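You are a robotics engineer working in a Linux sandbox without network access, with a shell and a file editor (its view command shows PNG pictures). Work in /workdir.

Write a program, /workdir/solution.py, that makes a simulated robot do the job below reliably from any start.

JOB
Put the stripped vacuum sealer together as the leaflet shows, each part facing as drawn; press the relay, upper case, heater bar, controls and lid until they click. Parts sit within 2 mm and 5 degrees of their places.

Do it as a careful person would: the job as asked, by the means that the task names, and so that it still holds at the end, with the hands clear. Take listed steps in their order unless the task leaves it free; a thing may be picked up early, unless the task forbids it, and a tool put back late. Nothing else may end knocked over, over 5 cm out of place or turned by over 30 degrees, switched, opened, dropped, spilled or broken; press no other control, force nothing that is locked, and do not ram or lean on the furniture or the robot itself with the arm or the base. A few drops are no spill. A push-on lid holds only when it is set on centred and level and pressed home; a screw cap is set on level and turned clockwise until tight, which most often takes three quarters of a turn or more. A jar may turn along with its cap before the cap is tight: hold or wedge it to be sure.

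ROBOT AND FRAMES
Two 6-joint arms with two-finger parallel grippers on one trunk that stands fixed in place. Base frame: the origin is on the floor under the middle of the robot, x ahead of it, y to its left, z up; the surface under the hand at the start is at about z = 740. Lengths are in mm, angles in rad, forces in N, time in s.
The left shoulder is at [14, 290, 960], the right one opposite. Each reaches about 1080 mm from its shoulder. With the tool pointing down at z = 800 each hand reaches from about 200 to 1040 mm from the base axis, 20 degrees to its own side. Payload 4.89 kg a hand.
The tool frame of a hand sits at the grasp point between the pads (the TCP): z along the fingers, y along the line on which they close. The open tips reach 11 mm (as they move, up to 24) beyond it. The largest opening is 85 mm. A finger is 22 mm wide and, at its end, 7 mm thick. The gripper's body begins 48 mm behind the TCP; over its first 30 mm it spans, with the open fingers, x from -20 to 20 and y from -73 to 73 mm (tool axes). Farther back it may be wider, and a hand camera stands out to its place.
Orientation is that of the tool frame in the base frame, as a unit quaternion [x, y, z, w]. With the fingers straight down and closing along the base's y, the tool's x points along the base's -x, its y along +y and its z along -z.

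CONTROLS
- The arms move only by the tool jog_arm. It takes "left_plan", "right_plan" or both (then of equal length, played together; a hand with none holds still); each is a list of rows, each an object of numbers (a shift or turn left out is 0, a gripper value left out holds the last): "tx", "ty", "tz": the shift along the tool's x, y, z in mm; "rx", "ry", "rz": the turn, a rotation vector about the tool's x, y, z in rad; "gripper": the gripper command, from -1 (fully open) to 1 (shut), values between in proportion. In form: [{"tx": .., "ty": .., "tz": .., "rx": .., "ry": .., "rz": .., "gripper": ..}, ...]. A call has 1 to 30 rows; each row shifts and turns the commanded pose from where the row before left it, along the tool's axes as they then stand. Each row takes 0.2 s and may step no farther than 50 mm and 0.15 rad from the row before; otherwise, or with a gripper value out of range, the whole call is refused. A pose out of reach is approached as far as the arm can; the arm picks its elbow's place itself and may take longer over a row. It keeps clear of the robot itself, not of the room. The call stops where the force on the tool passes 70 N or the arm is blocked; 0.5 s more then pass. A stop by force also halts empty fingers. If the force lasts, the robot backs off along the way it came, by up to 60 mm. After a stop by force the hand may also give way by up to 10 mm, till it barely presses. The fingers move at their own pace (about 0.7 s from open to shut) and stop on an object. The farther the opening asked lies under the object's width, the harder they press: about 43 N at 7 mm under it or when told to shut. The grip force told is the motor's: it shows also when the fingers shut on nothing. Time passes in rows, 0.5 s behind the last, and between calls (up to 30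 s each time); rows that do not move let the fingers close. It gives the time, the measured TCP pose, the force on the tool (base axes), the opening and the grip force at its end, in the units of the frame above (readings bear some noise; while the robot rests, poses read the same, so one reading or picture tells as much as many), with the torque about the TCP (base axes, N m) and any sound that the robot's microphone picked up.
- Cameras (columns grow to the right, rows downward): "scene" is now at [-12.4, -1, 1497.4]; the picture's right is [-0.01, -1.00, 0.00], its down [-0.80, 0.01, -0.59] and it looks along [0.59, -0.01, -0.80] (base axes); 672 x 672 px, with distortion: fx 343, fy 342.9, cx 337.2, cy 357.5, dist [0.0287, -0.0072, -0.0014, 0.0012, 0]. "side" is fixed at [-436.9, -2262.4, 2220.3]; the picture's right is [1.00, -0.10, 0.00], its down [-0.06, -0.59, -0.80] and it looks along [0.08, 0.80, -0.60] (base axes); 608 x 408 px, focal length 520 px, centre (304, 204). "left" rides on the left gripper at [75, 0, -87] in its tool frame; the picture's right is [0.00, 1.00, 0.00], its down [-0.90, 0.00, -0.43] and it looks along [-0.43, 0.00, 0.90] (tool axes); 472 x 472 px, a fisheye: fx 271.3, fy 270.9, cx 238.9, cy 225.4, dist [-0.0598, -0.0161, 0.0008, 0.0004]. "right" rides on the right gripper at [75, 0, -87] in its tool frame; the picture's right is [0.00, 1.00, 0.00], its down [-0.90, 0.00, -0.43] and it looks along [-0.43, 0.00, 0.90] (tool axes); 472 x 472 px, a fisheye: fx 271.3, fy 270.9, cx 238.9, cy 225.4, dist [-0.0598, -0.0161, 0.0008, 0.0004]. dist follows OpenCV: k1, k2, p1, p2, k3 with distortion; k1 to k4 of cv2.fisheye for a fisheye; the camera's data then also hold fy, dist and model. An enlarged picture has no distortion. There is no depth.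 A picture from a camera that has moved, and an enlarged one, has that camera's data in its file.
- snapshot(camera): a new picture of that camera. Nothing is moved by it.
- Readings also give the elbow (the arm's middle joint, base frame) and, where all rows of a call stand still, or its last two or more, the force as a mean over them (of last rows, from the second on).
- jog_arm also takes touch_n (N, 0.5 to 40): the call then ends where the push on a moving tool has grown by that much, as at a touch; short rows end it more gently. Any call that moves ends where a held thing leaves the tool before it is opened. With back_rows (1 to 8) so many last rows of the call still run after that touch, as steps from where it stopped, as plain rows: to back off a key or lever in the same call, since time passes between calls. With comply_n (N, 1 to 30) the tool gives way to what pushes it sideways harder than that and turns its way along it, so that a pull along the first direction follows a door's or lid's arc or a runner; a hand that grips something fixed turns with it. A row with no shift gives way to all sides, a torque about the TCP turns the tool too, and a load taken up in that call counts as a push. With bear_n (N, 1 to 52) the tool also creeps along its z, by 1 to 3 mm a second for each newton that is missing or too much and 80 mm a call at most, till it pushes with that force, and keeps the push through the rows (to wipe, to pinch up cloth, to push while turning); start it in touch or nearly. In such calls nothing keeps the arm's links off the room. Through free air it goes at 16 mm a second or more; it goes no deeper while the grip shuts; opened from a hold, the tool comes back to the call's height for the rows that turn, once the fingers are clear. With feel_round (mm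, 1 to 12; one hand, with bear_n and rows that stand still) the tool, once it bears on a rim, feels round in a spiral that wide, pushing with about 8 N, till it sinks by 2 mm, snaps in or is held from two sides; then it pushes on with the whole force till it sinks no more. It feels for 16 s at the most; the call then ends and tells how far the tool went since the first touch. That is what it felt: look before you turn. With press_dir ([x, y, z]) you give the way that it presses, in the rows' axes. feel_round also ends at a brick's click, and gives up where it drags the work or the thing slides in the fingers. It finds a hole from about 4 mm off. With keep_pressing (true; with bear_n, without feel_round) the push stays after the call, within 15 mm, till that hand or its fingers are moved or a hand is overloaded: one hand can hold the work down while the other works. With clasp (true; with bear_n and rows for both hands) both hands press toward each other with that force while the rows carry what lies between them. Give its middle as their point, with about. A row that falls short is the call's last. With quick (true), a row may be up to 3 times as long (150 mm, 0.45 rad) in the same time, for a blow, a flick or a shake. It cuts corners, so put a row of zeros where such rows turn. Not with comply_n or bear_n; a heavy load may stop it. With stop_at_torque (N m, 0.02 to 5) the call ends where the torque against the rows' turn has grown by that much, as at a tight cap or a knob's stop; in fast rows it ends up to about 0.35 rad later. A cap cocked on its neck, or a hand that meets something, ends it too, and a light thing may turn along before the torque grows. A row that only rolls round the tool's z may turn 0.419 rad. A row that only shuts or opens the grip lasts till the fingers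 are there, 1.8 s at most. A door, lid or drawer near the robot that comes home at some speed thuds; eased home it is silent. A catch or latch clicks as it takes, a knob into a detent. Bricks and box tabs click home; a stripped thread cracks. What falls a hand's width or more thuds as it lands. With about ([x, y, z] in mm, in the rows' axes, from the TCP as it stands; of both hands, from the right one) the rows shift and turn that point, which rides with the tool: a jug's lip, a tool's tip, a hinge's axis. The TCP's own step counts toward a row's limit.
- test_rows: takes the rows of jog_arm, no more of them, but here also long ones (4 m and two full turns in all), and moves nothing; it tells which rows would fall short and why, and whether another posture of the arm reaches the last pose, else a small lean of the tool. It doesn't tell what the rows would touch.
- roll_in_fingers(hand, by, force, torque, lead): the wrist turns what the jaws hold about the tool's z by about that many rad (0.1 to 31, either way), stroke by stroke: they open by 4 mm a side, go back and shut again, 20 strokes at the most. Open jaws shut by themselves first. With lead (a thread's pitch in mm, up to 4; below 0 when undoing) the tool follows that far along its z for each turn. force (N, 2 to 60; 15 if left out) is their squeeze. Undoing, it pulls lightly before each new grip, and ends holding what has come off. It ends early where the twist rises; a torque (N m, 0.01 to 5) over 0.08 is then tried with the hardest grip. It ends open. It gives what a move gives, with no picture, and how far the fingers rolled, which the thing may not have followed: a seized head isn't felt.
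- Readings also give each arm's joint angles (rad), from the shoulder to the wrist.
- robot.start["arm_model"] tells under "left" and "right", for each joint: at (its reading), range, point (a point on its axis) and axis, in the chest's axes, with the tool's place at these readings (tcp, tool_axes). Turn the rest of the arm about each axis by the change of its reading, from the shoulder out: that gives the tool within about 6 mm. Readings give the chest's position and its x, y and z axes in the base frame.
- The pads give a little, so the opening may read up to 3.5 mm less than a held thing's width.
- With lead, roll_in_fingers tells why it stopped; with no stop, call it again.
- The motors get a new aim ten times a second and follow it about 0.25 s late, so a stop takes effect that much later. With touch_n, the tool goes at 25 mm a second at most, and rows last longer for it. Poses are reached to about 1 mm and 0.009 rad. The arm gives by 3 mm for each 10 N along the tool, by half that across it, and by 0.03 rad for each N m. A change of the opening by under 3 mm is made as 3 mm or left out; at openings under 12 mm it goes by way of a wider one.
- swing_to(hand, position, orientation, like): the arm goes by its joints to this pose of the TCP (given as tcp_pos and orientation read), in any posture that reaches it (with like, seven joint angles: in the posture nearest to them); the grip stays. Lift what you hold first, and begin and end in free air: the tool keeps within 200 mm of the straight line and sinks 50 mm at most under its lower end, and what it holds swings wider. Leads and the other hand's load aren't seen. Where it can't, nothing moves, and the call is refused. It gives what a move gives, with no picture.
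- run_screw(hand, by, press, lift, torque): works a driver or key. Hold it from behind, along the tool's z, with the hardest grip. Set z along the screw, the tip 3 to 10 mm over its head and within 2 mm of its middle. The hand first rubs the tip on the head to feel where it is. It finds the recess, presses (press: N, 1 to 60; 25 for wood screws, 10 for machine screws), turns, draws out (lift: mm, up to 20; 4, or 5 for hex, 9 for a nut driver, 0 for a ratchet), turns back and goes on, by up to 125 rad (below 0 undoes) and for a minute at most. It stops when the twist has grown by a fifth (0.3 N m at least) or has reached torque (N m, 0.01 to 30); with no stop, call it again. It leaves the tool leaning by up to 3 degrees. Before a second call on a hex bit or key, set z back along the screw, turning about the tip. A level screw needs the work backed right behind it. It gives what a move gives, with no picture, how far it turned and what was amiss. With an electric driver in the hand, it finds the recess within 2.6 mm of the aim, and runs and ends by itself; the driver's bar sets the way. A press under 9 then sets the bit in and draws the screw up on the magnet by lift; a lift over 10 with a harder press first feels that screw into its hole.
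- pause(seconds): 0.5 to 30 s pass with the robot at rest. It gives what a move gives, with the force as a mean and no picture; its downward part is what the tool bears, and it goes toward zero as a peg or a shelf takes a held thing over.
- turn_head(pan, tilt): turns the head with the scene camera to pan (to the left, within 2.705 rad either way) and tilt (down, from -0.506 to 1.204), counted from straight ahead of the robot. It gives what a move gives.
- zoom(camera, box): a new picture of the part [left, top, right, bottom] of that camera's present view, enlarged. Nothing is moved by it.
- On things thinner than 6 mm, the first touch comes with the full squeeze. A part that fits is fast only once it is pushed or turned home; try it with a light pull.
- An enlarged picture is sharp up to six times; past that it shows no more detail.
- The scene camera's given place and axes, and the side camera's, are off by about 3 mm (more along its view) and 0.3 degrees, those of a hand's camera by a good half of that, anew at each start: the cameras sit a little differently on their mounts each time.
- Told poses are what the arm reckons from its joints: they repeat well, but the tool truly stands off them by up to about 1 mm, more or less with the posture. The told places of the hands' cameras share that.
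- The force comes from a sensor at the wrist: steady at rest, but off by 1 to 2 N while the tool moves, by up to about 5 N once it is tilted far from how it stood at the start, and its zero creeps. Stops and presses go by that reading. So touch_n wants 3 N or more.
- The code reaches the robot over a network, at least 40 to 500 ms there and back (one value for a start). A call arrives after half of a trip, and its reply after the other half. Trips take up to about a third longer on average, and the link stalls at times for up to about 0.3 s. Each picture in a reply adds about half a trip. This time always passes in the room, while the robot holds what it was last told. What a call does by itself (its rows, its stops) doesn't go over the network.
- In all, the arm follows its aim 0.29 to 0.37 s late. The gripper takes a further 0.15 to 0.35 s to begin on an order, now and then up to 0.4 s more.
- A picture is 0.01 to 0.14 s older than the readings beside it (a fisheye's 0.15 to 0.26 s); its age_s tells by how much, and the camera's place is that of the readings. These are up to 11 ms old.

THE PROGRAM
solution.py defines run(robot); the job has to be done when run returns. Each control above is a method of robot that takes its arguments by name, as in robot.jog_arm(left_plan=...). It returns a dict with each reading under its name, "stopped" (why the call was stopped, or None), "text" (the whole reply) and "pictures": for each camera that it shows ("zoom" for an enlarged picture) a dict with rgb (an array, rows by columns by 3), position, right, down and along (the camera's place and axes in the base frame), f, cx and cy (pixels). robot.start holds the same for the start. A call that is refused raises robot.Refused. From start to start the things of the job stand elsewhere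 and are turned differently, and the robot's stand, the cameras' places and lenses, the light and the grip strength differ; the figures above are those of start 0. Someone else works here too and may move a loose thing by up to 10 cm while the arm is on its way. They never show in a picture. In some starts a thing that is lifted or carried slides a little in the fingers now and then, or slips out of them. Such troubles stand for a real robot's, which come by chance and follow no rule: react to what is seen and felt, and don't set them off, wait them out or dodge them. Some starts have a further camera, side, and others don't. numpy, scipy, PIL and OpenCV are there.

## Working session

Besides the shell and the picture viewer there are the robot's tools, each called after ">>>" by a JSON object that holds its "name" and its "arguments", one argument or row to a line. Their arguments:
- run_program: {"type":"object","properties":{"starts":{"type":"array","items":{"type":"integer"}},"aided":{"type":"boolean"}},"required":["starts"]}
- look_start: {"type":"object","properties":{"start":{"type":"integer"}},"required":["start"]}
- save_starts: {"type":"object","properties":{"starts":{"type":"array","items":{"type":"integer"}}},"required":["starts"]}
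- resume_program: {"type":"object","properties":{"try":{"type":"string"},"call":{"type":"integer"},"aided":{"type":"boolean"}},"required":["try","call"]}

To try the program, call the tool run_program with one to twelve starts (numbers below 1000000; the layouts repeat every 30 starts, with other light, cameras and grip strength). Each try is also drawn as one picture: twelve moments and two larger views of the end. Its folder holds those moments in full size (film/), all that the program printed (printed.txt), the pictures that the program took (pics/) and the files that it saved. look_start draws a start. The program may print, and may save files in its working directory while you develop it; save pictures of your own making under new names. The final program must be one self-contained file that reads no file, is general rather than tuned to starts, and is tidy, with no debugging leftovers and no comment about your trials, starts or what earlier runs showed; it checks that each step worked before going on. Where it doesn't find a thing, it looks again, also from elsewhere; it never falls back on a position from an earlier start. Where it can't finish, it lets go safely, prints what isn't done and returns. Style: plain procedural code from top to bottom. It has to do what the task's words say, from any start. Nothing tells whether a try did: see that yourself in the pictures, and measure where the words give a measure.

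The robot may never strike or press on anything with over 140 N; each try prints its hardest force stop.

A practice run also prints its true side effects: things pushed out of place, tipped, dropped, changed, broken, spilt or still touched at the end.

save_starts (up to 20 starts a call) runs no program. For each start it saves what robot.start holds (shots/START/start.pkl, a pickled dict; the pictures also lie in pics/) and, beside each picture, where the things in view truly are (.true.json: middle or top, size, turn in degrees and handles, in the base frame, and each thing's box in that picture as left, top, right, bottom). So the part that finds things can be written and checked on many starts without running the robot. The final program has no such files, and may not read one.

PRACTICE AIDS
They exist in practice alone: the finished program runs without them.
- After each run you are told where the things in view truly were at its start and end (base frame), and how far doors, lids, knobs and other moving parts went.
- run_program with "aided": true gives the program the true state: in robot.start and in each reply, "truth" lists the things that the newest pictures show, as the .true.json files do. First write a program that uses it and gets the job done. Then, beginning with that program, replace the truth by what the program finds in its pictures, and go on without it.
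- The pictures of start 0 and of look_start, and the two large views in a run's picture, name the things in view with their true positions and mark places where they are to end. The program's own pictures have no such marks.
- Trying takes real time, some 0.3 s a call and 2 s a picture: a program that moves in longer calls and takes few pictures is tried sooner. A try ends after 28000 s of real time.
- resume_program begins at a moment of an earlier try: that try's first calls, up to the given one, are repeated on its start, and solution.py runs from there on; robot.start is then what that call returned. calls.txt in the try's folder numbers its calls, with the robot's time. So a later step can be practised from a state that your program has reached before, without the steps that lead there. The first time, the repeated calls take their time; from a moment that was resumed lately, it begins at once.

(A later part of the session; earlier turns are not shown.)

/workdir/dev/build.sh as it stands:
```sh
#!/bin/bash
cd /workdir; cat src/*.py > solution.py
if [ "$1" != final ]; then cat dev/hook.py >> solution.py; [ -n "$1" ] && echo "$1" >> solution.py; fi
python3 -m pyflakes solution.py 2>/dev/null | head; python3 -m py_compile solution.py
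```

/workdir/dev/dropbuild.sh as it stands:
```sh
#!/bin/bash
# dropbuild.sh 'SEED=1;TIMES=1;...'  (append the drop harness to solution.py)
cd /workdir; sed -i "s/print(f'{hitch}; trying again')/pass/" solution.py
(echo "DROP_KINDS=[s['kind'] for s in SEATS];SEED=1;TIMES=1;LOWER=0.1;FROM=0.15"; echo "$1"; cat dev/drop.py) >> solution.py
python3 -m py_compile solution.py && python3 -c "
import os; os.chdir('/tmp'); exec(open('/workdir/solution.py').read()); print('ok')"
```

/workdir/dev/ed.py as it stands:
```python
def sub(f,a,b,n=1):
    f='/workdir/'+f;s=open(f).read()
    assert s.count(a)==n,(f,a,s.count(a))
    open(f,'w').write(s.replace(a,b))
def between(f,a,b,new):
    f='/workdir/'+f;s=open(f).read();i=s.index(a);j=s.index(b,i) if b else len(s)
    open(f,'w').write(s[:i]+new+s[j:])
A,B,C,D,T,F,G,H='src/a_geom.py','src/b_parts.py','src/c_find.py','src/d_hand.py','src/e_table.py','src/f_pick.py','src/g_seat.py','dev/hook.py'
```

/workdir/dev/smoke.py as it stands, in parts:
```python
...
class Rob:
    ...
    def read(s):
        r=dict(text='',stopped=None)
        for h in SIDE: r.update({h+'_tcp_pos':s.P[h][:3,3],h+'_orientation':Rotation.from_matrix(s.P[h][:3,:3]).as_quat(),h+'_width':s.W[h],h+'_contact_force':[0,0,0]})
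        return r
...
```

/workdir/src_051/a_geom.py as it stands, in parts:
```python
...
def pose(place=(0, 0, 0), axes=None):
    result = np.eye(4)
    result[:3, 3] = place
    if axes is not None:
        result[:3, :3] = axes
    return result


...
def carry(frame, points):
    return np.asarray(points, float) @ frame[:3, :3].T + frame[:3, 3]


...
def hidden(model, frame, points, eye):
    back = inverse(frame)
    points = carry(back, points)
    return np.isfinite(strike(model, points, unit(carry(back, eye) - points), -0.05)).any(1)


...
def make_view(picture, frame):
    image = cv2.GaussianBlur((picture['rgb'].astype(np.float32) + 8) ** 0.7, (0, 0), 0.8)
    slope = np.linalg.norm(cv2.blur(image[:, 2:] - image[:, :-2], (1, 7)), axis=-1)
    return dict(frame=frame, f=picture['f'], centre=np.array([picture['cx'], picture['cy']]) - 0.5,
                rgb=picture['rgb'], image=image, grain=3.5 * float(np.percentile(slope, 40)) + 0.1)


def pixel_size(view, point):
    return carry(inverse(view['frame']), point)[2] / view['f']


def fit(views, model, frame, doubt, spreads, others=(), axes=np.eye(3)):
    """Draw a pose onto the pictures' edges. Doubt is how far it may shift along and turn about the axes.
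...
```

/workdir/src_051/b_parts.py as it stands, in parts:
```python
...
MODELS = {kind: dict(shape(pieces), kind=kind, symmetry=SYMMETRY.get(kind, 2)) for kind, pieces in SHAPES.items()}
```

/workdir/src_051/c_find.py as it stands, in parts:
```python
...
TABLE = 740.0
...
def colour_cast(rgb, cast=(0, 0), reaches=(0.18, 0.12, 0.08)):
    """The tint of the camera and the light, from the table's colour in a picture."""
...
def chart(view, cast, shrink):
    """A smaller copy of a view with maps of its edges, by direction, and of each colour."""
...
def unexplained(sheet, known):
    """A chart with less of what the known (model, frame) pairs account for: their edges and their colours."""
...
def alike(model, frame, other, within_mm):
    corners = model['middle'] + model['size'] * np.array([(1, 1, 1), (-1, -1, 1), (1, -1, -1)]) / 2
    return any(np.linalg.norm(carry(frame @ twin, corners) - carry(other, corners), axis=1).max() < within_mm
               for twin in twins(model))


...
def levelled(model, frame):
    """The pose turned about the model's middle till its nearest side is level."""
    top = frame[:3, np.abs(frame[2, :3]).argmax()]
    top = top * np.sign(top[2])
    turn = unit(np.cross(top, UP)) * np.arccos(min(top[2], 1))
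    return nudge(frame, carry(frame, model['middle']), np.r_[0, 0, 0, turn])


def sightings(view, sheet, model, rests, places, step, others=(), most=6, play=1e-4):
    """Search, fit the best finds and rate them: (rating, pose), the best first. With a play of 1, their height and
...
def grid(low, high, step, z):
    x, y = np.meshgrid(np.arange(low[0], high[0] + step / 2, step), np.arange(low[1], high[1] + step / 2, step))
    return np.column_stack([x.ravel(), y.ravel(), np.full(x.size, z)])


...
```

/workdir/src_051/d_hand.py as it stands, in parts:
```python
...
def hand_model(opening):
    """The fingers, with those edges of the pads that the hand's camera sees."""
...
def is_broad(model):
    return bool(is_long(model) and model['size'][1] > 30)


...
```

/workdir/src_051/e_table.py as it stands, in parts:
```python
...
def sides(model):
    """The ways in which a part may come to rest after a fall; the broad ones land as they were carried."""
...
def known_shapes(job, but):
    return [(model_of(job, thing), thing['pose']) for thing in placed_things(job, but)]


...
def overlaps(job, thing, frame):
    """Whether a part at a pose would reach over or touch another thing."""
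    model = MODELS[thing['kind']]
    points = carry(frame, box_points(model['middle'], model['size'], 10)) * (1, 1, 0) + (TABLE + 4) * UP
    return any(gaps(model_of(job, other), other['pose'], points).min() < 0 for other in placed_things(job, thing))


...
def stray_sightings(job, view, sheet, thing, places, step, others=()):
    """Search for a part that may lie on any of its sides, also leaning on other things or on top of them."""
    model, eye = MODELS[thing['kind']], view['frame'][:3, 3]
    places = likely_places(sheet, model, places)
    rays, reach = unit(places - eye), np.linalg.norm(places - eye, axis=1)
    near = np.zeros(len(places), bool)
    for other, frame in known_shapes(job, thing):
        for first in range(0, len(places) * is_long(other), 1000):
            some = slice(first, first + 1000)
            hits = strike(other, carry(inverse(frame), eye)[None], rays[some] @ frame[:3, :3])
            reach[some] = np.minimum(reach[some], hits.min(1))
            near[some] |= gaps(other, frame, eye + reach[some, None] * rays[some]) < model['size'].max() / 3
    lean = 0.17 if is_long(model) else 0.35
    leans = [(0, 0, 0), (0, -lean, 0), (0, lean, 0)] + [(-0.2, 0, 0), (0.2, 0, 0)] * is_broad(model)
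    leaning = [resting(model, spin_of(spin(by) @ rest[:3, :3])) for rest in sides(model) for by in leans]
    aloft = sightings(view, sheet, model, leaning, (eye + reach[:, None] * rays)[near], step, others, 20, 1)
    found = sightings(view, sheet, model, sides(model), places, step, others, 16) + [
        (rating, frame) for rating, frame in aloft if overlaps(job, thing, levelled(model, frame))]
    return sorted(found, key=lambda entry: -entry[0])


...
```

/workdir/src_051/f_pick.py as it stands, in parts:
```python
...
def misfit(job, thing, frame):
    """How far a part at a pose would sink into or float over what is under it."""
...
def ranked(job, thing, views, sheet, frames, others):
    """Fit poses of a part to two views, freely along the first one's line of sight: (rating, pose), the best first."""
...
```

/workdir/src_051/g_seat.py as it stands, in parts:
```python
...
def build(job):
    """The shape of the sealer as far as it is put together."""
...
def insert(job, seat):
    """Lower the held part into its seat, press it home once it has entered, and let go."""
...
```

```bash
cd /workdir; cat > dev/y1.py <<'EOF'
import glob,pickle,sys,time
src=''.join(open(f).read() for f in sorted(glob.glob('/workdir/src/*.py')))
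exec(src)
np.set_printoptions(precision=1,suppress=True,linewidth=200)
L=pickle.load(open('/workdir/runs/052_start63/log.pkl','rb'))
job=pickle.loads(L['states'][643]); build(job)
thing=job['loose'][0]; model=MODELS['lid']
true=pose((461.2,-52.1,781.4),Rotation.from_euler('xyz',(18.1,-3.6,-81.7),degrees=True).as_matrix())
def P(F): return '[%.0f %.0f %.0f | %.0f %.0f %.0f]' % (*carry(F,model['middle']), *np.degrees(Rotation.from_matrix(F[:3, :3]).as_euler('xyz')))
def load(i):
    v=L['views'][i]; rgb=cv2.imdecode(v['jpg'],1)
    return v, make_view(dict(rgb=rgb,f=v['f'],cx=v['centre'][0]+.5,cy=v['centre'][1]+.5),v['frame'])
prev={173:(475,-50,802),174:(492,-5,753),175:(471,-46,753),177:(464,-84,753),178:(465,-38,753),179:(487,-5,753),180:(456,-49,753),183:(477,-52,788),184:(477,-11,753),185:(458,-49,753),187:(463,-50,796)}
for i,mid in prev.items():
    v,view=load(i); hand=v['hand']; middle=np.array(mid,float)
    others=[(hand_model(v['width']),v['tool']),(job['built'],job['case']['pose'])]
    reach=150 if i==177 else 45; step=4
    cast=colour_cast(view['rgb'],job['cast'][hand],(0.12,0.08))
    sheet=unexplained(chart(view,cast,step/1.6/pixel_size(view,middle)),known_shapes(job,thing))
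    places=grid(middle-reach,middle+reach,step,TABLE); places=places[~hidden(*others[0],places,view['frame'][:3,3])]
    found=stray_sightings(job,view,sheet,thing,places,step,others)
    print(i,view['frame'][:3,3],'true fit',[ '%.2f'%r for r in (fit([view],model,true,(5,5,5,.15,.15,.2),step*np.array([.6,.5,.35,.25,.15,.08,.05]),others)[1],)])
    tab=[(r,f) for r,f in found if abs(f[2,3]-740)<0.2]; al=[(r,f) for r,f in found if abs(f[2,3]-740)>=0.2]
    for name,l in (('table',tab[:2]),('aloft',al[:3])):
        print('   ',name,'; '.join('%.2f %s mis%.0f'%(r,P(f),misfit(job,thing,f)) for r,f in l))
EOF
time python3 dev/y1.py
```

```text
173 [ 491.  -124.  1026.6] true fit ['0.51']
    table 0.49 [492 -6 753 | 0 0 -58] mis10; 0.47 [490 -7 753 | 0 0 -60] mis10
    aloft 0.34 [472 -48 796 | 20 -3 -76] mis4; 0.33 [471 -48 793 | -6 -3 -76] mis7; 0.32 [474 -48 803 | 16 -6 -74] mis2
174 [446.4  54.1 972.8] true fit ['0.41']
    table 0.42 [478 -44 753 | 0 -0 -72] mis10; 0.37 [487 -43 753 | 0 0 -64] mis10
    aloft 0.14 [463 -31 808 | 8 10 102] mis1; 0.13 [462 -32 806 | 2 -14 -77] mis2; 0.12 [463 -29 786 | -1 2 102] mis8
175 [441.3  32.3 977. ] true fit ['0.39']
    table 0.41 [476 -41 753 | 0 -0 -70] mis10; 0.38 [474 -41 753 | 0 -0 -71] mis10
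    aloft 0.25 [471 -47 789 | 10 -0 -76] mis8; 0.23 [468 -47 805 | 2 -13 -78] mis2; 0.22 [477 -48 791 | -7 -3 -73] mis8
177 [ 463.8   -8.6 1044. ] true fit ['0.60']
    table 0.38 [472 -35 753 | 0 -0 -69] mis10; 0.36 [474 -34 753 | -0 -0 -68] mis10
    aloft 0.27 [467 -54 801 | -2 5 -74] mis8; 0.26 [461 -51 789 | -6 1 -79] mis3; 0.25 [461 -52 792 | 11 -1 -79] mis2
178 [ 478.5 -103.9  971.4] true fit ['0.41']
    table 0.50 [487 -5 753 | -0 0 -57] mis10; 0.47 [480 -7 753 | 0 0 -62] mis10
    aloft 0.25 [459 -53 794 | -4 -2 -79] mis3; 0.22 [461 -47 797 | 20 -4 -82] mis-1; 0.21 [453 -55 796 | 12 -5 93] mis3
179 [439.9  56.2 976.7] true fit ['0.54']
    table 0.36 [456 -49 753 | 0 0 -78] mis10; 0.24 [461 -47 753 | -0 0 -76] mis10
    aloft 0.18 [457 -27 806 | -3 0 -80] mis3; 0.16 [463 -33 809 | 10 12 -80] mis3; 0.15 [458 -23 816 | 5 7 -84] mis1
180 [437.1  23.  971.5] true fit ['0.59']
    table 0.35 [469 -39 753 | -0 0 -73] mis10; 0.32 [452 -46 753 | 0 0 -81] mis10
    aloft 0.30 [458 -49 794 | -7 -5 -79] mis6; 0.29 [461 -50 789 | 8 -3 -78] mis3; 0.28 [460 -50 790 | 8 -3 -78] mis3
183 [ 488.9 -118.8 1011.9] true fit ['0.46']
    table 0.50 [479 -11 753 | -0 0 -61] mis10; 0.47 [477 -11 753 | 0 0 -62] mis10
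    aloft 0.31 [460 -50 793 | 19 -2 -78] mis4; 0.31 [459 -51 792 | -1 -4 -79] mis5; 0.25 [459 -50 793 | -9 -0 -82] mis3
184 [435.6  59.2 969.3] true fit ['0.52']
    table 0.34 [458 -49 753 | -0 0 -78] mis10; 0.27 [475 -46 753 | 0 -0 -67] mis10
    aloft 0.18 [461 -37 788 | 6 -1 -78] mis3; 0.17 [441 -31 815 | 1 17 90] mis-1; 0.17 [446 -31 813 | 5 12 93] mis3
185 [436.3  24.9 975.3] true fit ['0.55']
    table 0.33 [452 -47 753 | 0 -0 -81] mis10; 0.33 [464 -42 753 | 0 -0 -74] mis10
    aloft 0.25 [462 -50 786 | -9 -1 -77] mis7; 0.24 [464 -50 791 | -9 -5 -77] mis7; 0.21 [460 -47 821 | 3 7 -83] mis4
187 [ 431.6   28.7 1010. ] true fit ['0.68']
    table 0.35 [468 -44 753 | 0 -0 -77] mis10; 0.34 [474 -42 753 | -0 0 -74] mis10
    aloft 0.26 [467 -52 792 | -10 -2 -79] mis8; 0.25 [463 -51 791 | 3 -1 -81] mis2; 0.24 [464 -51 794 | -9 -3 -81] mis3
real	1m7.629s
user	2m10.956s
sys	0m0.736s
```

```bash
cd /workdir; cat > dev/y2.py <<'EOF'
exec(open('/workdir/dev/y1.py').read().split("for i,mid in prev")[0])
for i in (175,180,185,187):
    mid=prev[i]
    v,view=load(i); v2,second=load(i+1); hand=v['hand']; middle=np.array(mid,float)
    others=[(hand_model(v['width']),v['tool']),(job['built'],job['case']['pose'])]
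    reach=45; step=4
    cast=colour_cast(view['rgb'],job['cast'][hand],(0.12,0.08))
    sheet=unexplained(chart(view,cast,step/1.6/pixel_size(view,middle)),known_shapes(job,thing))
    places=grid(middle-reach,middle+reach,step,TABLE); places=places[~hidden(*others[0],places,view['frame'][:3,3])]
    found=stray_sightings(job,view,sheet,thing,places,step,others)
    oth=[others[0],(hand_model(v2['width']),v2['tool']),others[1]]
    for fac in (1,0.3):
        fs=[f for r,f in sorted(((r*(fac if abs(f[2,3]-740)<.2 and misfit(job,thing,f)>8 else 1),f) for r,f in found),key=lambda e:-e[0])]
        distinct=[f for n,f in enumerate(fs) if not any(alike(model,f,o,4) for o in fs[:n])]
        R=ranked(job,thing,[view,second],sheet,distinct[:10],oth)
        print(i,fac,'; '.join('%.1f %s mis%.0f'%(r,P(f),misfit(job,thing,f)) for r,f in R[:3]))
    R=ranked(job,thing,[view,second],sheet,[true],oth); print('   true',R[0][0],P(R[0][1]),misfit(job,thing,R[0][1]))
EOF
time python3 dev/y2.py; cat dev/drop.py; grep -n "'lid'" -A8 src/b_parts.py | head -40
```

```text
175 1 5.9 [475 -48 799 | 10 -3 -73] mis2; 3.9 [470 -47 806 | 4 -11 -77] mis2; 2.8 [472 -48 794 | 6 -4 -75] mis6
175 0.3 5.9 [475 -48 799 | 10 -3 -73] mis2; 3.9 [470 -47 806 | 4 -11 -77] mis2; 2.8 [472 -48 794 | 6 -4 -75] mis6
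   true 1.1913197251224539 [465 -46 807 | 20 -4 -79] 3.7896264648085776
180 1 5.1 [460 -50 791 | 7 -2 -78] mis3; 4.5 [460 -51 791 | 4 -2 -78] mis3; 3.3 [459 -49 805 | -9 3 -80] mis0
180 0.3 5.1 [460 -50 791 | 7 -2 -78] mis3; 4.5 [460 -51 791 | 4 -2 -78] mis3; 3.3 [459 -49 805 | -9 3 -80] mis0
   true 4.316316907522821 [461 -49 795 | 21 -4 -81] 0.3234509164923338
185 1 6.8 [459 -51 796 | 19 -4 -79] mis0; 4.4 [461 -51 791 | 10 -1 -78] mis5; 3.1 [457 -52 806 | -13 2 -77] mis3
185 0.3 6.8 [459 -51 796 | 19 -4 -79] mis0; 5.5 [458 -51 798 | 12 -5 -79] mis1; 4.4 [461 -51 791 | 10 -1 -78] mis5
   true 7.0589626502281355 [459 -51 796 | 20 -4 -79] 0.19872664105480453
187 1 5.0 [463 -51 791 | 4 -1 -81] mis2; 3.6 [463 -51 794 | -8 -3 -82] mis3; 3.0 [455 -49 806 | -8 -3 -85] mis2
187 0.3 5.0 [463 -51 791 | 4 -1 -81] mis2; 3.6 [463 -51 794 | -8 -3 -82] mis3; 3.0 [455 -49 806 | -8 -3 -85] mis2
   true 6.957636120439851 [463 -51 795 | 19 -3 -82] 1.3026586761906742

# dev only: let each part fall once during its real carry, to exercise the recovery
_bo = bring_over; _dropped = {}; _jog0 = jog; _arm = {}
def jog(job, hand, rows, **o):
    if not _arm.get('on') or len(rows) < 5:
        return _jog0(job, hand, rows, **o)
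    if _arm['skip']:
        _arm['skip'] -= 1
        return _jog0(job, hand, rows, **o)
    _arm['on'] = False
    k = int(_arm['u'] * (len(rows) - 3))
    rows = [dict(r) for r in rows[:k + 3]]
    rows[k].update(finger_row(job['load']['span'] + 9))
    _jog0(job, hand, rows, **o)
    _log(' HITCH DROP %s at %s' % ('case' if gaps(job['built'], job['case']['pose'], here(job, hand)[:3, 3] * (1, 1, 0) + 750 * UP) < 0 else 'table', here(job, hand)[:3, 3].round()))
    _jog0(job, hand, [dict(tz=-35)] * 2); grip(job, hand, 0)
    raise Hitch('dropped')
def bring_over(job, seat):
    n = len(job['done'])
    if _dropped.get(n, 0) < TIMES and seat['kind'] in DROP_KINDS:
        _dropped[n] = _dropped.get(n, 0) + 1
        rng = np.random.default_rng(n + 100 * SEED + 1000 * _dropped[n] + int(job['case']['pose'][0, 3]))
        _arm.update(on=True, skip=int(rng.random() < LOWER), u=rng.uniform(FROM, 1))
    try:
        return _bo(job, seat)
    finally:
        _arm['on'] = False
_fp = fit_part; _moved = set()
def fit_part(job, seat):
    n = len(job['done'])
    if n in globals().get('SHIFT_AT', ()) and n not in _moved:
        _moved.add(n); c = job['case']['pose']; r = np.random.default_rng(n + int(c[0, 3]))
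        job['case']['pose'] = flat(*(c[:2, 3] + r.uniform(-45, 45, 2)), TABLE, heading(c[:3, 0]) + r.uniform(-.25, .25))
        _log(' HITCH CASE SHIFT', _p(c), _p(job['case']['pose']))
    return _fp(job, seat)
103:    'lid': lid(),
104-}
105:SYMMETRY = {'lower case': 1, 'upper case': 1, 'pump': 1, 'lid': 1, 'filter': 32, 'knob': 32}
106-PLAIN = ('relay', 'catch', 'filter', 'knob', 'green key', 'orange key', 'blue key')  # only a chamfer marks the foot
107-SAME_FROM_ABOVE = PLAIN + ('pipe',)  # whether they stand on their foot or on their head
108-MODELS = {kind: dict(shape(pieces), kind=kind, symmetry=SYMMETRY.get(kind, 2)) for kind, pieces in SHAPES.items()}
real	0m41.139s
user	1m15.702s
sys	0m0.390s
```

```bash
cd /workdir/dev; cat > /tmp/e1.py <<'EOF'
from ed import *
sub(T,"[(-0.2, 0, 0), (0.2, 0, 0)] * is_broad(model)","[(-0.3, 0, 0), (0.3, 0, 0)] * is_broad(model)")
sub(T,"""    found = sightings(view, sheet, model, sides(model), places, step, others, 16) + [
        (rating, frame) for rating, frame in aloft if overlaps(job, thing, levelled(model, frame))]
""","""    found = [(rating * (0.3 if is_broad(model) and misfit(job, thing, frame) > 8 else 1), frame)
             for rating, frame in sightings(view, sheet, model, sides(model), places, step, others, 16)]
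    found += [(rating, frame) for rating, frame in aloft if overlaps(job, thing, levelled(model, frame))]
""")
EOF
python3 -c "import sys;sys.path.insert(0,'.');exec(open('/tmp/e1.py').read())"; cd ..; python3 dev/y1.py; sed -i 's/for fac in (1,0.3)/for fac in (1,)/' dev/y2.py; python3 dev/y2.py
```

```text
173 [ 491.  -124.  1026.6] true fit ['0.51']
    table 0.15 [492 -6 753 | 0 0 -58] mis10; 0.14 [490 -7 753 | 0 0 -60] mis10
    aloft 0.35 [472 -48 796 | 20 -3 -76] mis4; 0.33 [473 -48 795 | 20 -2 -75] mis5; 0.32 [474 -48 803 | 16 -6 -74] mis2
174 [446.4  54.1 972.8] true fit ['0.41']
    table 0.13 [478 -44 753 | 0 -0 -72] mis10; 0.11 [487 -43 753 | 0 0 -64] mis10
    aloft 0.14 [463 -31 808 | 8 10 102] mis1; 0.13 [462 -32 806 | 2 -14 -77] mis2; 0.12 [463 -29 786 | -1 2 102] mis8
175 [441.3  32.3 977. ] true fit ['0.39']
    table 0.12 [476 -41 753 | 0 -0 -70] mis10; 0.11 [474 -41 753 | 0 -0 -71] mis10
    aloft 0.26 [472 -48 790 | 17 -2 -76] mis8; 0.23 [468 -47 805 | 2 -13 -78] mis2; 0.22 [476 -48 797 | 2 -2 -72] mis7
177 [ 463.8   -8.6 1044. ] true fit ['0.60']
    table 0.11 [472 -35 753 | 0 -0 -69] mis10; 0.11 [474 -34 753 | -0 -0 -68] mis10
    aloft 0.26 [461 -51 789 | -6 1 -79] mis3; 0.24 [461 -52 792 | 12 -1 -79] mis2; 0.24 [459 -55 813 | -23 3 -78] mis-0
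178 [ 478.5 -103.9  971.4] true fit ['0.41']
    table 0.15 [487 -5 753 | -0 0 -57] mis10; 0.14 [480 -7 753 | 0 0 -62] mis10
    aloft 0.26 [464 -49 795 | 20 -4 -76] mis4; 0.25 [469 -48 792 | 18 -3 -72] mis5; 0.25 [459 -53 794 | -4 -2 -79] mis3
179 [439.9  56.2 976.7] true fit ['0.54']
    table 0.11 [456 -49 753 | 0 0 -78] mis10; 0.07 [461 -47 753 | -0 0 -76] mis10
    aloft 0.18 [457 -27 806 | -3 0 -80] mis3; 0.16 [463 -33 809 | 10 12 -80] mis3; 0.15 [458 -23 816 | 5 7 -84] mis1
180 [437.1  23.  971.5] true fit ['0.59']
    table 0.10 [469 -39 753 | -0 0 -73] mis10; 0.10 [452 -46 753 | 0 0 -81] mis10
    aloft 0.29 [461 -50 789 | 8 -3 -78] mis3; 0.27 [460 -50 790 | 7 -3 -78] mis3; 0.25 [459 -50 799 | -15 -3 -78] mis5
183 [ 488.9 -118.8 1011.9] true fit ['0.46']
    table 0.15 [479 -11 753 | -0 0 -61] mis10; 0.14 [477 -11 753 | 0 0 -62] mis10
    aloft 0.35 [458 -50 791 | 23 -1 -79] mis5; 0.31 [459 -51 792 | -1 -4 -79] mis5; 0.25 [458 -50 796 | -16 -1 -82] mis2
184 [435.6  59.2 969.3] true fit ['0.52']
    table 0.10 [458 -49 753 | -0 0 -78] mis10; 0.08 [508 3 753 | 0 -0 -18] mis6
    aloft 0.17 [441 -31 815 | 1 17 90] mis-1; 0.17 [446 -31 813 | 5 12 93] mis3; 0.16 [455 -22 820 | -4 8 -85] mis3
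185 [436.3  24.9 975.3] true fit ['0.55']
    table 0.10 [452 -47 753 | 0 -0 -81] mis10; 0.10 [464 -42 753 | 0 -0 -74] mis10
    aloft 0.25 [462 -50 786 | -9 -1 -77] mis7; 0.24 [459 -51 796 | 16 -5 -80] mis1; 0.23 [461 -50 789 | 14 -2 -78] mis5
187 [ 431.6   28.7 1010. ] true fit ['0.68']
    table 0.10 [468 -44 753 | 0 -0 -77] mis10; 0.10 [474 -42 753 | -0 0 -74] mis10
    aloft 0.25 [463 -51 791 | 3 -1 -81] mis2; 0.23 [464 -51 793 | 12 2 -80] mis5; 0.21 [464 -51 796 | -17 -5 -82] mis7
175 1 5.9 [475 -48 799 | 10 -3 -73] mis2; 4.6 [473 -48 796 | 13 -5 -75] mis4; 3.9 [470 -47 806 | 4 -11 -77] mis2
   true 1.1913197251224539 [465 -46 807 | 20 -4 -79] 3.7896264648085776
180 1 5.1 [460 -50 791 | 7 -2 -78] mis3; 4.5 [460 -51 791 | 4 -2 -78] mis3; 3.9 [462 -64 791 | 12 -2 -79] mis3
   true 4.316316907522821 [461 -49 795 | 21 -4 -81] 0.3234509164923338
185 1 7.0 [459 -51 796 | 19 -4 -80] mis0; 5.5 [458 -51 798 | 12 -5 -79] mis1; 4.4 [461 -51 791 | 10 -1 -78] mis5
   true 7.0589626502281355 [459 -51 796 | 20 -4 -79] 0.19872664105480453
187 1 6.3 [463 -51 796 | 19 -2 -81] mis2; 5.0 [463 -51 791 | 4 -1 -81] mis2; 3.0 [455 -49 806 | -8 -3 -85] mis2
   true 6.957636120439851 [463 -51 795 | 19 -3 -82] 1.3026586761906742
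```

```bash
cd /workdir; bash dev/build.sh; bash dev/dropbuild.sh "SEED=21;FROM=0.7;LOWER=0.15;DROP_KINDS=['upper case','gasket','lid']"
```

```text
ok
```

>>> {"name": "run_program", "arguments": {
  "starts": [3,5,8,11,14,17,20,23]
}}

```text
start 3: the program ran to its end; ended at 1607 s after 800 calls; force stops 0; side effects: none; picture: runs/053_start3/film.png
truly, at the start (base frame, mm): lower case middle [493.0, -84.0, 754.0], turned -88.0 degrees; transformer middle [480.0, -414.0, 759.0], turned 71.0 degrees; small pump middle [580.0, -454.0, 757.0], turned -30.0 degrees; air valve middle [317.0, -287.0, 757.0], turned -55.0 degrees; air filter middle [675.0, -258.0, 750.0], turned 172.0 degrees; air pipe middle [727.0, -456.0, 748.0], turned -44.0 degrees; control board middle [736.0, -290.0, 748.0], turned -90.0 degrees; drip tray middle [545.0, 303.0, 747.0], turned -176.0 degrees; oblong gasket middle [557.0, 243.0, 746.0], turned -3.0 degrees; relay middle [528.0, -304.0, 747.0], turned -68.0 degrees; upper case middle [688.0, -72.0, 766.0], turned -92.0 degrees; heater bar middle [545.0, 368.0, 746.0], turned 1.0 degrees; lid catch middle [649.0, -311.0, 746.0], turned 14.0 degrees; lid catch middle [478.0, -310.0, 746.0], turned 148.0 degrees; green key top middle [572.0, -390.0, 747.0], turned -149.0 degrees; orange key top middle [299.0, -390.0, 747.0], turned 4.0 degrees
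truly, at the end (base frame, mm): lower case middle [493.0, -84.0, 754.0], turned -88.0 degrees; transformer middle [530.0, 11.0, 765.0], turned 92.0 degrees; small pump middle [533.0, -82.0, 763.0], turned -88.0 degrees; air valve middle [536.0, -172.0, 763.0], turned -88.0 degrees; air filter middle [472.0, -184.0, 756.0], turned 167.0 degrees; air pipe middle [535.0, -142.0, 781.0], turned -88.0 degrees; control board middle [467.0, -32.0, 759.0], turned -88.0 degrees; drip tray middle [472.0, -84.0, 781.0], turned 92.0 degrees; oblong gasket middle [472.0, -84.0, 784.0], turned -88.0 degrees; relay middle [469.0, -132.0, 756.0], turned -88.0 degrees; upper case middle [493.0, -84.0, 786.0], turned -88.0 degrees; heater bar middle [438.0, -85.0, 780.0], turned -88.0 degrees; lid catch middle [459.0, 44.0, 783.0], turned 92.0 degrees; lid catch middle [467.0, -214.0, 783.0], turned -88.0 degrees; green key top middle [536.0, -114.0, 804.0], turned -88.0 degrees; orange key top middle [537.0, -149.0, 804.0], turned 93.0 degrees
The sealer is put together.

start 5: the program ran to its end; ended at 1552 s after 802 calls; force stops 0; side effects: none; picture: runs/053_start5/film.png
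truly, at the start (base frame, mm): lower case middle [502.0, 40.0, 754.0], turned -100.0 degrees; transformer middle [671.0, -146.0, 759.0], turned -3.0 degrees; small pump middle [407.0, -345.0, 757.0], turned -132.0 degrees; air valve middle [591.0, -276.0, 757.0], turned 153.0 degrees; air filter middle [381.0, -160.0, 750.0], turned 53.0 degrees; air pipe middle [615.0, -351.0, 748.0], turned 166.0 degrees; control board middle [749.0, -167.0, 748.0], turned -101.0 degrees; drip tray middle [481.0, 401.0, 747.0], turned 166.0 degrees; oblong gasket middle [585.0, 324.0, 746.0], turned 2.0 degrees; relay middle [377.0, -116.0, 747.0], turned 157.0 degrees; upper case middle [687.0, 49.0, 766.0], turned -86.0 degrees; heater bar middle [563.0, 483.0, 746.0], turned -4.0 degrees; lid catch middle [392.0, -424.0, 746.0], turned -30.0 degrees; lid catch middle [489.0, -199.0, 746.0], turned -133.0 degrees; green key top middle [738.0, -299.0, 747.0], turned -170.0 degrees; orange key top middle [648.0, -274.0, 747.0], turned 141.0 degrees
truly, at the end (base frame, mm): lower case middle [502.0, 39.0, 754.0], turned -100.0 degrees; transformer middle [558.0, 124.0, 765.0], turned 80.0 degrees; small pump middle [541.0, 32.0, 763.0], turned -100.0 degrees; air valve middle [526.0, -57.0, 763.0], turned -100.0 degrees; air filter middle [459.0, -55.0, 756.0], turned 50.0 degrees; air pipe middle [530.0, -26.0, 781.0], turned -100.0 degrees; control board middle [486.0, 94.0, 759.0], turned -100.0 degrees; drip tray middle [482.0, 43.0, 781.0], turned 80.0 degrees; oblong gasket middle [482.0, 42.0, 784.0], turned 80.0 degrees; relay middle [469.0, -4.0, 756.0], turned -100.0 degrees; upper case middle [502.0, 39.0, 786.0], turned -100.0 degrees; heater bar middle [448.0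, 48.0, 780.0], turned -100.0 degrees; lid catch middle [495.0, 171.0, 783.0], turned 80.0 degrees; lid catch middle [450.0, -83.0, 783.0], turned 80.0 degrees; green key top middle [538.0, 0.0, 804.0], turned -99.0 degrees; orange key top middle [532.0, -35.0, 804.0], turned 80.0 degrees
The sealer is put together.

start 8: the program ran to its end; ended at 1773 s after 795 calls; force stops 1, the hardest at 70 N; side effects: none; picture: runs/053_start8/film.png
truly, at the start (base frame, mm): lower case middle [512.0, 51.0, 754.0], turned 31.0 degrees; transformer middle [630.0, -194.0, 759.0], turned 19.0 degrees; small pump middle [741.0, -320.0, 757.0], turned 16.0 degrees; air valve middle [736.0, -152.0, 757.0], turned -128.0 degrees; air filter middle [540.0, -113.0, 750.0], turned -178.0 degrees; air pipe middle [730.0, -221.0, 748.0], turned 95.0 degrees; control board middle [609.0, -300.0, 748.0], turned 180.0 degrees; drip tray middle [717.0, 391.0, 747.0], turned -3.0 degrees; oblong gasket middle [720.0, 504.0, 746.0], turned -177.0 degrees; relay middle [817.0, -351.0, 747.0], turned -28.0 degrees; upper case middle [793.0, 35.0, 766.0], turned -90.0 degrees; heater bar middle [759.0, 436.0, 746.0], turned -4.0 degrees; lid catch middle [905.0, -216.0, 746.0], turned 18.0 degrees; lid catch middle [966.0, -227.0, 746.0], turned -177.0 degrees; green key top middle [775.0, -166.0, 747.0], turned 113.0 degrees; orange key top middle [923.0, -289.0, 747.0], turned -6.0 degrees
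truly, at the end (base frame, mm): lower case middle [512.0, 51.0, 754.0], turned 31.0 degrees; transformer middle [412.0, 37.0, 765.0], turned 31.0 degrees; small pump middle [492.0, 85.0, 763.0], turned 31.0 degrees; air valve middle [569.0, 132.0, 763.0], turned -149.0 degrees; air filter middle [611.0, 81.0, 756.0], turned -177.0 degrees; air pipe middle [543.0, 117.0, 781.0], turned 31.0 degrees; control board middle [479.0, 3.0, 759.0], turned -149.0 degrees; drip tray middle [522.0, 32.0, 781.0], turned 31.0 degrees; oblong gasket middle [585.0, 183.0, 758.0], turned -152.0 degrees; relay middle [566.0, 54.0, 756.0], turned 31.0 degrees; upper case middle [512.0, 51.0, 786.0], turned 31.0 degrees; heater bar middle [540.0, 4.0, 780.0], turned 31.0 degrees; lid catch middle [905.0, -216.0, 746.0], turned 18.0 degrees; lid catch middle [966.0, -227.0, 746.0], turned -177.0 degrees; green key top middle [775.0, -166.0, 747.0], turned 113.0 degrees; orange key top middle [923.0, -289.0, 747.0], turned -6.0 degrees
Not fitted: gasket, knob, catch, catch, blue key, orange key, green key, display, lid

start 11: the program ran to its end; ended at 2256 s after 979 calls; force stops 0; side effects: none; picture: runs/053_start11/film.png
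truly, at the start (base frame, mm): lower case middle [582.0, -3.0, 754.0], turned -99.0 degrees; transformer middle [709.0, -279.0, 759.0], turned -88.0 degrees; small pump middle [436.0, -300.0, 757.0], turned 102.0 degrees; air valve middle [640.0, -310.0, 757.0], turned -12.0 degrees; air filter middle [694.0, -343.0, 750.0], turned 28.0 degrees; air pipe middle [825.0, -207.0, 748.0], turned 147.0 degrees; control board middle [914.0, -275.0, 748.0], turned 80.0 degrees; drip tray middle [778.0, 483.0, 747.0], turned -4.0 degrees; oblong gasket middle [692.0, 293.0, 746.0], turned -8.0 degrees; relay middle [544.0, -433.0, 747.0], turned -70.0 degrees; upper case middle [796.0, -12.0, 766.0], turned -89.0 degrees; heater bar middle [528.0, 389.0, 746.0], turned -160.0 degrees; lid catch middle [813.0, -311.0, 746.0], turned -155.0 degrees; lid catch middle [585.0, -195.0, 746.0], turned 72.0 degrees; green key top middle [639.0, -227.0, 747.0], turned 130.0 degrees; orange key top middle [495.0, -252.0, 747.0], turned 79.0 degrees
truly, at the end (base frame, mm): lower case middle [582.0, -6.0, 754.0], turned -99.0 degrees; transformer middle [636.0, 80.0, 765.0], turned -99.0 degrees; small pump middle [622.0, -12.0, 763.0], turned -99.0 degrees; air valve middle [607.0, -101.0, 763.0], turned 81.0 degrees; air filter middle [542.0, -101.0, 756.0], turned 30.0 degrees; air pipe middle [612.0, -71.0, 781.0], turned 80.0 degrees; control board middle [566.0, 50.0, 759.0], turned 81.0 degrees; drip tray middle [561.0, -2.0, 781.0], turned -99.0 degrees; oblong gasket middle [561.0, -3.0, 784.0], turned 81.0 degrees; relay middle [550.0, -49.0, 756.0], turned 81.0 degrees; upper case middle [582.0, -6.0, 786.0], turned -99.0 degrees; heater bar middle [528.0, 3.0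, 780.0], turned -99.0 degrees; lid catch middle [532.0, -128.0, 783.0], turned 81.0 degrees; lid catch middle [572.0, 126.0, 783.0], turned 81.0 degrees; green key top middle [618.0, -44.0, 804.0], turned 81.0 degrees; orange key top middle [613.0, -78.0, 804.0], turned 81.0 degrees
Not fitted: lid

start 14: the program ran to its end; ended at 1652 s after 778 calls; force stops 0; side effects: none; picture: runs/053_start14/film.png
truly, at the start (base frame, mm): lower case middle [466.0, 22.0, 754.0], turned 144.0 degrees; transformer middle [618.0, -259.0, 759.0], turned -149.0 degrees; small pump middle [659.0, -164.0, 757.0], turned -98.0 degrees; air valve middle [860.0, -226.0, 757.0], turned -106.0 degrees; air filter middle [541.0, -218.0, 750.0], turned -144.0 degrees; air pipe middle [620.0, -326.0, 748.0], turned -12.0 degrees; control board middle [782.0, -185.0, 748.0], turned -95.0 degrees; drip tray middle [545.0, 548.0, 747.0], turned -159.0 degrees; oblong gasket middle [650.0, 333.0, 746.0], turned 2.0 degrees; relay middle [748.0, -301.0, 747.0], turned 139.0 degrees; upper case middle [733.0, 46.0, 766.0], turned -92.0 degrees; heater bar middle [774.0, 430.0, 746.0], turned 162.0 degrees; lid catch middle [453.0, -168.0, 746.0], turned 129.0 degrees; lid catch middle [521.0, -164.0, 746.0], turned -15.0 degrees; green key top middle [483.0, -326.0, 747.0], turned 92.0 degrees; orange key top middle [604.0, -193.0, 747.0], turned 52.0 degrees
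truly, at the end (base frame, mm): lower case middle [466.0, 23.0, 754.0], turned 144.0 degrees; transformer middle [517.0, -64.0, 765.0], turned 144.0 degrees; small pump middle [443.0, -9.0, 763.0], turned 144.0 degrees; air valve middle [370.0, 44.0, 763.0], turned -36.0 degrees; air filter middle [400.0, 103.0, 756.0], turned -137.0 degrees; air pipe middle [394.0, 27.0, 781.0], turned -37.0 degrees; control board middle [522.0, 13.0, 759.0], turned -36.0 degrees; drip tray middle [478.0, 40.0, 781.0], turned 144.0 degrees; oblong gasket middle [478.0, 40.0, 784.0], turned -36.0 degrees; relay middle [442.0, 72.0, 756.0], turned -36.0 degrees; upper case middle [466.0, 23.0, 786.0], turned 144.0 degrees; heater bar middle [498.0, 68.0, 780.0], turned 144.0 degrees; lid catch middle [380.0, 124.0, 783.0], turned 144.0 degrees; lid catch middle [588.0, -29.0, 783.0], turned 144.0 degrees; green key top middle [415.0, 8.0, 804.0], turned 144.0 degrees; orange key top middle [387.0, 29.0, 804.0], turned 144.0 degrees
The sealer is put together.

start 17: the program ran to its end; ended at 1757 s after 871 calls; force stops 0; side effects: none; picture: runs/053_start17/film.png
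truly, at the start (base frame, mm): lower case middle [684.0, 60.0, 754.0], turned 26.0 degrees; transformer middle [745.0, -253.0, 759.0], turned -137.0 degrees; small pump middle [767.0, -134.0, 757.0], turned -62.0 degrees; air valve middle [1075.0, -205.0, 757.0], turned 80.0 degrees; air filter middle [617.0, -351.0, 750.0], turned -165.0 degrees; air pipe middle [612.0, -263.0, 748.0], turned -152.0 degrees; control board middle [978.0, -159.0, 748.0], turned -91.0 degrees; drip tray middle [862.0, 531.0, 747.0], turned -2.0 degrees; oblong gasket middle [791.0, 478.0, 746.0], turned 179.0 degrees; relay middle [656.0, -89.0, 747.0], turned -16.0 degrees; upper case middle [951.0, 103.0, 766.0], turned -92.0 degrees; heater bar middle [843.0, 414.0, 746.0], turned -170.0 degrees; lid catch middle [941.0, -67.0, 746.0], turned -179.0 degrees; lid catch middle [869.0, -333.0, 746.0], turned -80.0 degrees; green key top middle [859.0, -169.0, 747.0], turned 122.0 degrees; orange key top middle [694.0, -319.0, 747.0], turned -76.0 degrees
truly, at the end (base frame, mm): lower case middle [685.0, 59.0, 754.0], turned 26.0 degrees; transformer middle [584.0, 55.0, 765.0], turned -154.0 degrees; small pump middle [668.0, 95.0, 763.0], turned 26.0 degrees; air filter middle [786.0, 80.0, 756.0], turned -157.0 degrees; air pipe middle [722.0, 121.0, 781.0], turned -155.0 degrees; control board middle [649.0, 15.0, 759.0], turned -154.0 degrees; drip tray middle [694.0, 40.0, 781.0], turned 25.0 degrees; oblong gasket middle [694.0, 40.0, 784.0], turned -154.0 degrees; relay middle [739.0, 58.0, 756.0], turned -155.0 degrees; upper case middle [685.0, 59.0, 786.0], turned 26.0 degrees; heater bar middle [709.0, 10.0, 780.0], turned -154.0 degrees; lid catch middle [582.0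, -23.0, 783.0], turned -154.0 degrees; lid catch middle [814.0, 88.0, 783.0], turned -154.0 degrees; green key top middle [696.0, 111.0, 804.0], turned -155.0 degrees; orange key top middle [728.0, 126.0, 804.0], turned 26.0 degrees; blue key top middle [759.0, 141.0, 804.0], turned 26.0 degrees
The sealer is put together.

start 20: the program ran to its end; ended at 1544 s after 793 calls; force stops 0; side effects: none; picture: runs/053_start20/film.png
truly, at the start (base frame, mm): lower case middle [560.0, 101.0, 754.0], turned 97.0 degrees; transformer middle [407.0, -97.0, 759.0], turned 36.0 degrees; small pump middle [835.0, -285.0, 757.0], turned 119.0 degrees; air valve middle [879.0, -194.0, 757.0], turned 9.0 degrees; air filter middle [648.0, -169.0, 750.0], turned -117.0 degrees; air pipe middle [591.0, -188.0, 748.0], turned 107.0 degrees; control board middle [786.0, -140.0, 748.0], turned -90.0 degrees; drip tray middle [704.0, 451.0, 747.0], turned -9.0 degrees; oblong gasket middle [668.0, 392.0, 746.0], turned 3.0 degrees; relay middle [596.0, -253.0, 747.0], turned -165.0 degrees; upper case middle [728.0, 97.0, 766.0], turned -88.0 degrees; heater bar middle [639.0, 598.0, 746.0], turned 69.0 degrees; lid catch middle [727.0, -92.0, 746.0], turned -76.0 degrees; lid catch middle [513.0, -109.0, 746.0], turned 47.0 degrees; green key top middle [448.0, -262.0, 747.0], turned -132.0 degrees; orange key top middle [694.0, -207.0, 747.0], turned 141.0 degrees
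truly, at the end (base frame, mm): lower case middle [563.0, 102.0, 754.0], turned 96.0 degrees; transformer middle [533.0, 5.0, 765.0], turned 96.0 degrees; small pump middle [523.0, 98.0, 763.0], turned 96.0 degrees; air valve middle [514.0, 188.0, 763.0], turned -84.0 degrees; air filter middle [576.0, 206.0, 758.0], turned -116.0 degrees; air pipe middle [517.0, 158.0, 781.0], turned 95.0 degrees; control board middle [593.0, 53.0, 759.0], turned -84.0 degrees; drip tray middle [584.0, 104.0, 781.0], turned -84.0 degrees; oblong gasket middle [584.0, 104.0, 784.0], turned 96.0 degrees; relay middle [583.0, 152.0, 756.0], turned 96.0 degrees; upper case middle [563.0, 102.0, 786.0], turned 96.0 degrees; heater bar middle [618.0, 107.0, 780.0], turned 96.0 degrees; lid catch middle [606.0, -23.0, 783.0], turned -84.0 degrees; lid catch middle [580.0, 233.0, 783.0], turned 96.0 degrees; green key top middle [518.0, 130.0, 804.0], turned -84.0 degrees; orange key top middle [515.0, 164.0, 804.0], turned 96.0 degrees
The sealer is put together.

start 23: the program ran to its end; ended at 1518 s after 805 calls; force stops 0; side effects: none; picture: runs/053_start23/film.png
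truly, at the start (base frame, mm): lower case middle [428.0, 33.0, 754.0], turned -74.0 degrees; transformer middle [493.0, -194.0, 759.0], turned 12.0 degrees; small pump middle [669.0, -360.0, 757.0], turned -166.0 degrees; air valve middle [646.0, -260.0, 757.0], turned -156.0 degrees; air filter middle [407.0, -175.0, 750.0], turned -85.0 degrees; air pipe middle [622.0, -141.0, 748.0], turned 158.0 degrees; control board middle [726.0, -170.0, 748.0], turned -63.0 degrees; drip tray middle [547.0, 391.0, 747.0], turned 7.0 degrees; oblong gasket middle [608.0, 335.0, 746.0], turned 0.0 degrees; relay middle [564.0, -201.0, 747.0], turned 152.0 degrees; upper case middle [699.0, 47.0, 766.0], turned -92.0 degrees; heater bar middle [599.0, 536.0, 746.0], turned -98.0 degrees; lid catch middle [876.0, -243.0, 746.0], turned 144.0 degrees; lid catch middle [511.0, -253.0, 746.0], turned 138.0 degrees; green key top middle [765.0, -282.0, 747.0], turned 177.0 degrees; orange key top middle [441.0, -385.0, 747.0], turned -13.0 degrees
truly, at the end (base frame, mm): lower case middle [433.0, 35.0, 754.0], turned -72.0 degrees; transformer middle [443.0, 136.0, 765.0], turned 108.0 degrees; small pump middle [471.0, 48.0, 763.0], turned -72.0 degrees; air valve middle [499.0, -38.0, 763.0], turned -73.0 degrees; air filter middle [440.0, -67.0, 756.0], turned -78.0 degrees; air pipe middle [490.0, -9.0, 781.0], turned 107.0 degrees; control board middle [394.0, 77.0, 759.0], turned -72.0 degrees; drip tray middle [413.0, 29.0, 781.0], turned -72.0 degrees; oblong gasket middle [413.0, 29.0, 784.0], turned -72.0 degrees; relay middle [424.0, -18.0, 756.0], turned 108.0 degrees; upper case middle [433.0, 35.0, 786.0], turned -72.0 degrees; heater bar middle [381.0, 19.0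, 780.0], turned -72.0 degrees; lid catch middle [444.0, -97.0, 783.0], turned 108.0 degrees; lid catch middle [366.0, 149.0, 783.0], turned -72.0 degrees; green key top middle [483.0, 18.0, 804.0], turned 108.0 degrees; orange key top middle [494.0, -16.0, 804.0], turned -73.0 degrees
The sealer is put together.
```

```bash
cd /workdir; for s in 3 5 8 11 14 17 20 23; do echo "--- $s"; grep -E "^== (upper|gasket|lid|tray|knob)|HITCH" runs/053_start$s/log.txt | awk '/== upper/{f=1} f' | cut -c1-70 | tr '\n' ';' | sed 's/ HITCH//g; s/the //g'; echo; done
```

```text
--- 3
== upper case (call 216, 672 s real); DROP table at [424. -87. 849.]; dropped; ? all in place True; right hand was stopped on its way; ? all in place True; upper case lies elsewhere; ? all in place True;== tray (call 330, 1701 s real);== gasket (call 391, 1785 s real); DROP case at [479. -58. 853.]; dropped;== knob (call 481, 1910 s real);== lid (call 700, 2135 s real); ? all in place True; DROP case at [461. -85. 865.]; dropped; ? all in place True;
--- 5
== upper case (call 221, 682 s real); DROP case at [474.  52. 848.]; dropped; ? all in place True;== tray (call 304, 1574 s real);== gasket (call 364, 1650 s real); DROP case at [496.  83. 853.]; dropped;== knob (call 452, 1866 s real);== lid (call 654, 2072 s real); ? all in place True; DROP case at [488.  60. 865.]; dropped; lid was not between fingers; right hand was stopped on its way; lid lies elsewhere; lid needed more room; lid lies elsewhere; ? all in place True;
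--- 8
== upper case (call 219, 682 s real); DROP table at [581.  -3. 847.]; dropped; ? all in place True;== tray (call 308, 1452 s real); tray is not home;== gasket (call 437, 1654 s real); DROP case at [544.  70. 851.]; dropped; left hand was stopped on its way; right hand was stopped on its way; left hand was stopped on its way; right hand was stopped on its way; left hand was stopped on its way; gasket could not be taken up; gasket lies elsewhere; left hand was stopped on its way; right hand did not reach its aim; right hand was stopped on its way; gasket lies elsewhere; left hand was stopped on its way; left hand was stopped on its way; gasket could not be taken up; left hand was stopped on its way; right hand was stopped on its way; right hand did not reach its aim; left hand did not reach its aim; gasket lies elsewhere; left hand was stopped on its way; gasket could not be taken up;
--- 11
== upper case (call 222, 703 s real); DROP table at [514.   9. 848.]; dropped; ? all in place True;== tray (call 303, 1539 s real);== gasket (call 365, 1643 s real); DROP case at [560.  -2. 853.]; dropped;== knob (call 456, 1881 s real);== lid (call 669, 2116 s real); ? all in place True; DROP case at [551.  -1. 865.]; dropped; lid was not between fingers; right hand was stopped on its way; lid needed more room; lid was not between fingers; left hand was stopped on its way; lid could not be taken up; lid was not between fingers; right hand was stopped on its way; lid lies elsewhere; lid lies elsewhere; lid needed more room; lid lies elsewhere; lid was not between fingers; lid lies elsewhere; lid lies elsewhere; lid is not where it was seen; lid was not between fingers; lid could not be taken up;
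--- 14
== upper case (call 204, 687 s real); DROP table at [522.  76. 848.]; dropped; ? all in place True; left hand was stopped on its way; ? all in place True; upper case lies elsewhere; ? all in place True;== tray (call 324, 1699 s real);== gasket (call 401, 1808 s real); DROP case at [478.  41. 853.]; dropped;== knob (call 482, 1911 s real);== lid (call 678, 2127 s real); ? all in place True; DROP table at [506.  98. 865.]; dropped; ? all in place True;
--- 17
== upper case (call 243, 671 s real); DROP table at [714. -12. 847.]; dropped; ? all in place True;== tray (call 353, 1480 s real);== gasket (call 417, 1569 s real); DROP case at [704.  84. 853.]; dropped; left hand was stopped on its way; gasket was not between fingers; gasket needed more room;== knob (call 523, 1764 s real); display is not where it was seen;== lid (call 775, 2070 s real); ? all in place True; DROP case at [700.  31. 866.]; dropped; ? all in place True;
--- 20
== upper case (call 232, 689 s real); DROP table at [664. 107. 848.]; dropped; ? all in place True;== tray (call 314, 1548 s real);== gasket (call 374, 1626 s real); DROP case at [588. 127. 854.]; dropped;== knob (call 460, 1766 s real);== lid (call 664, 1989 s real); ? all in place True; DROP case at [590. 104. 829.]; dropped; lid was not between fingers; ? all in place True;
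--- 23
== upper case (call 220, 689 s real); DROP table at [362.  12. 849.]; dropped; ? all in place True;== tray (call 302, 1549 s real);== gasket (call 362, 1622 s real); DROP case at [428.  59. 851.]; dropped;== knob (call 452, 1842 s real);== lid (call 650, 2043 s real); ? all in place True; DROP case at [400.  26. 824.]; dropped; left hand was stopped on its way; ? all in place True; left hand was stopped on its way; ? all in place True;
```

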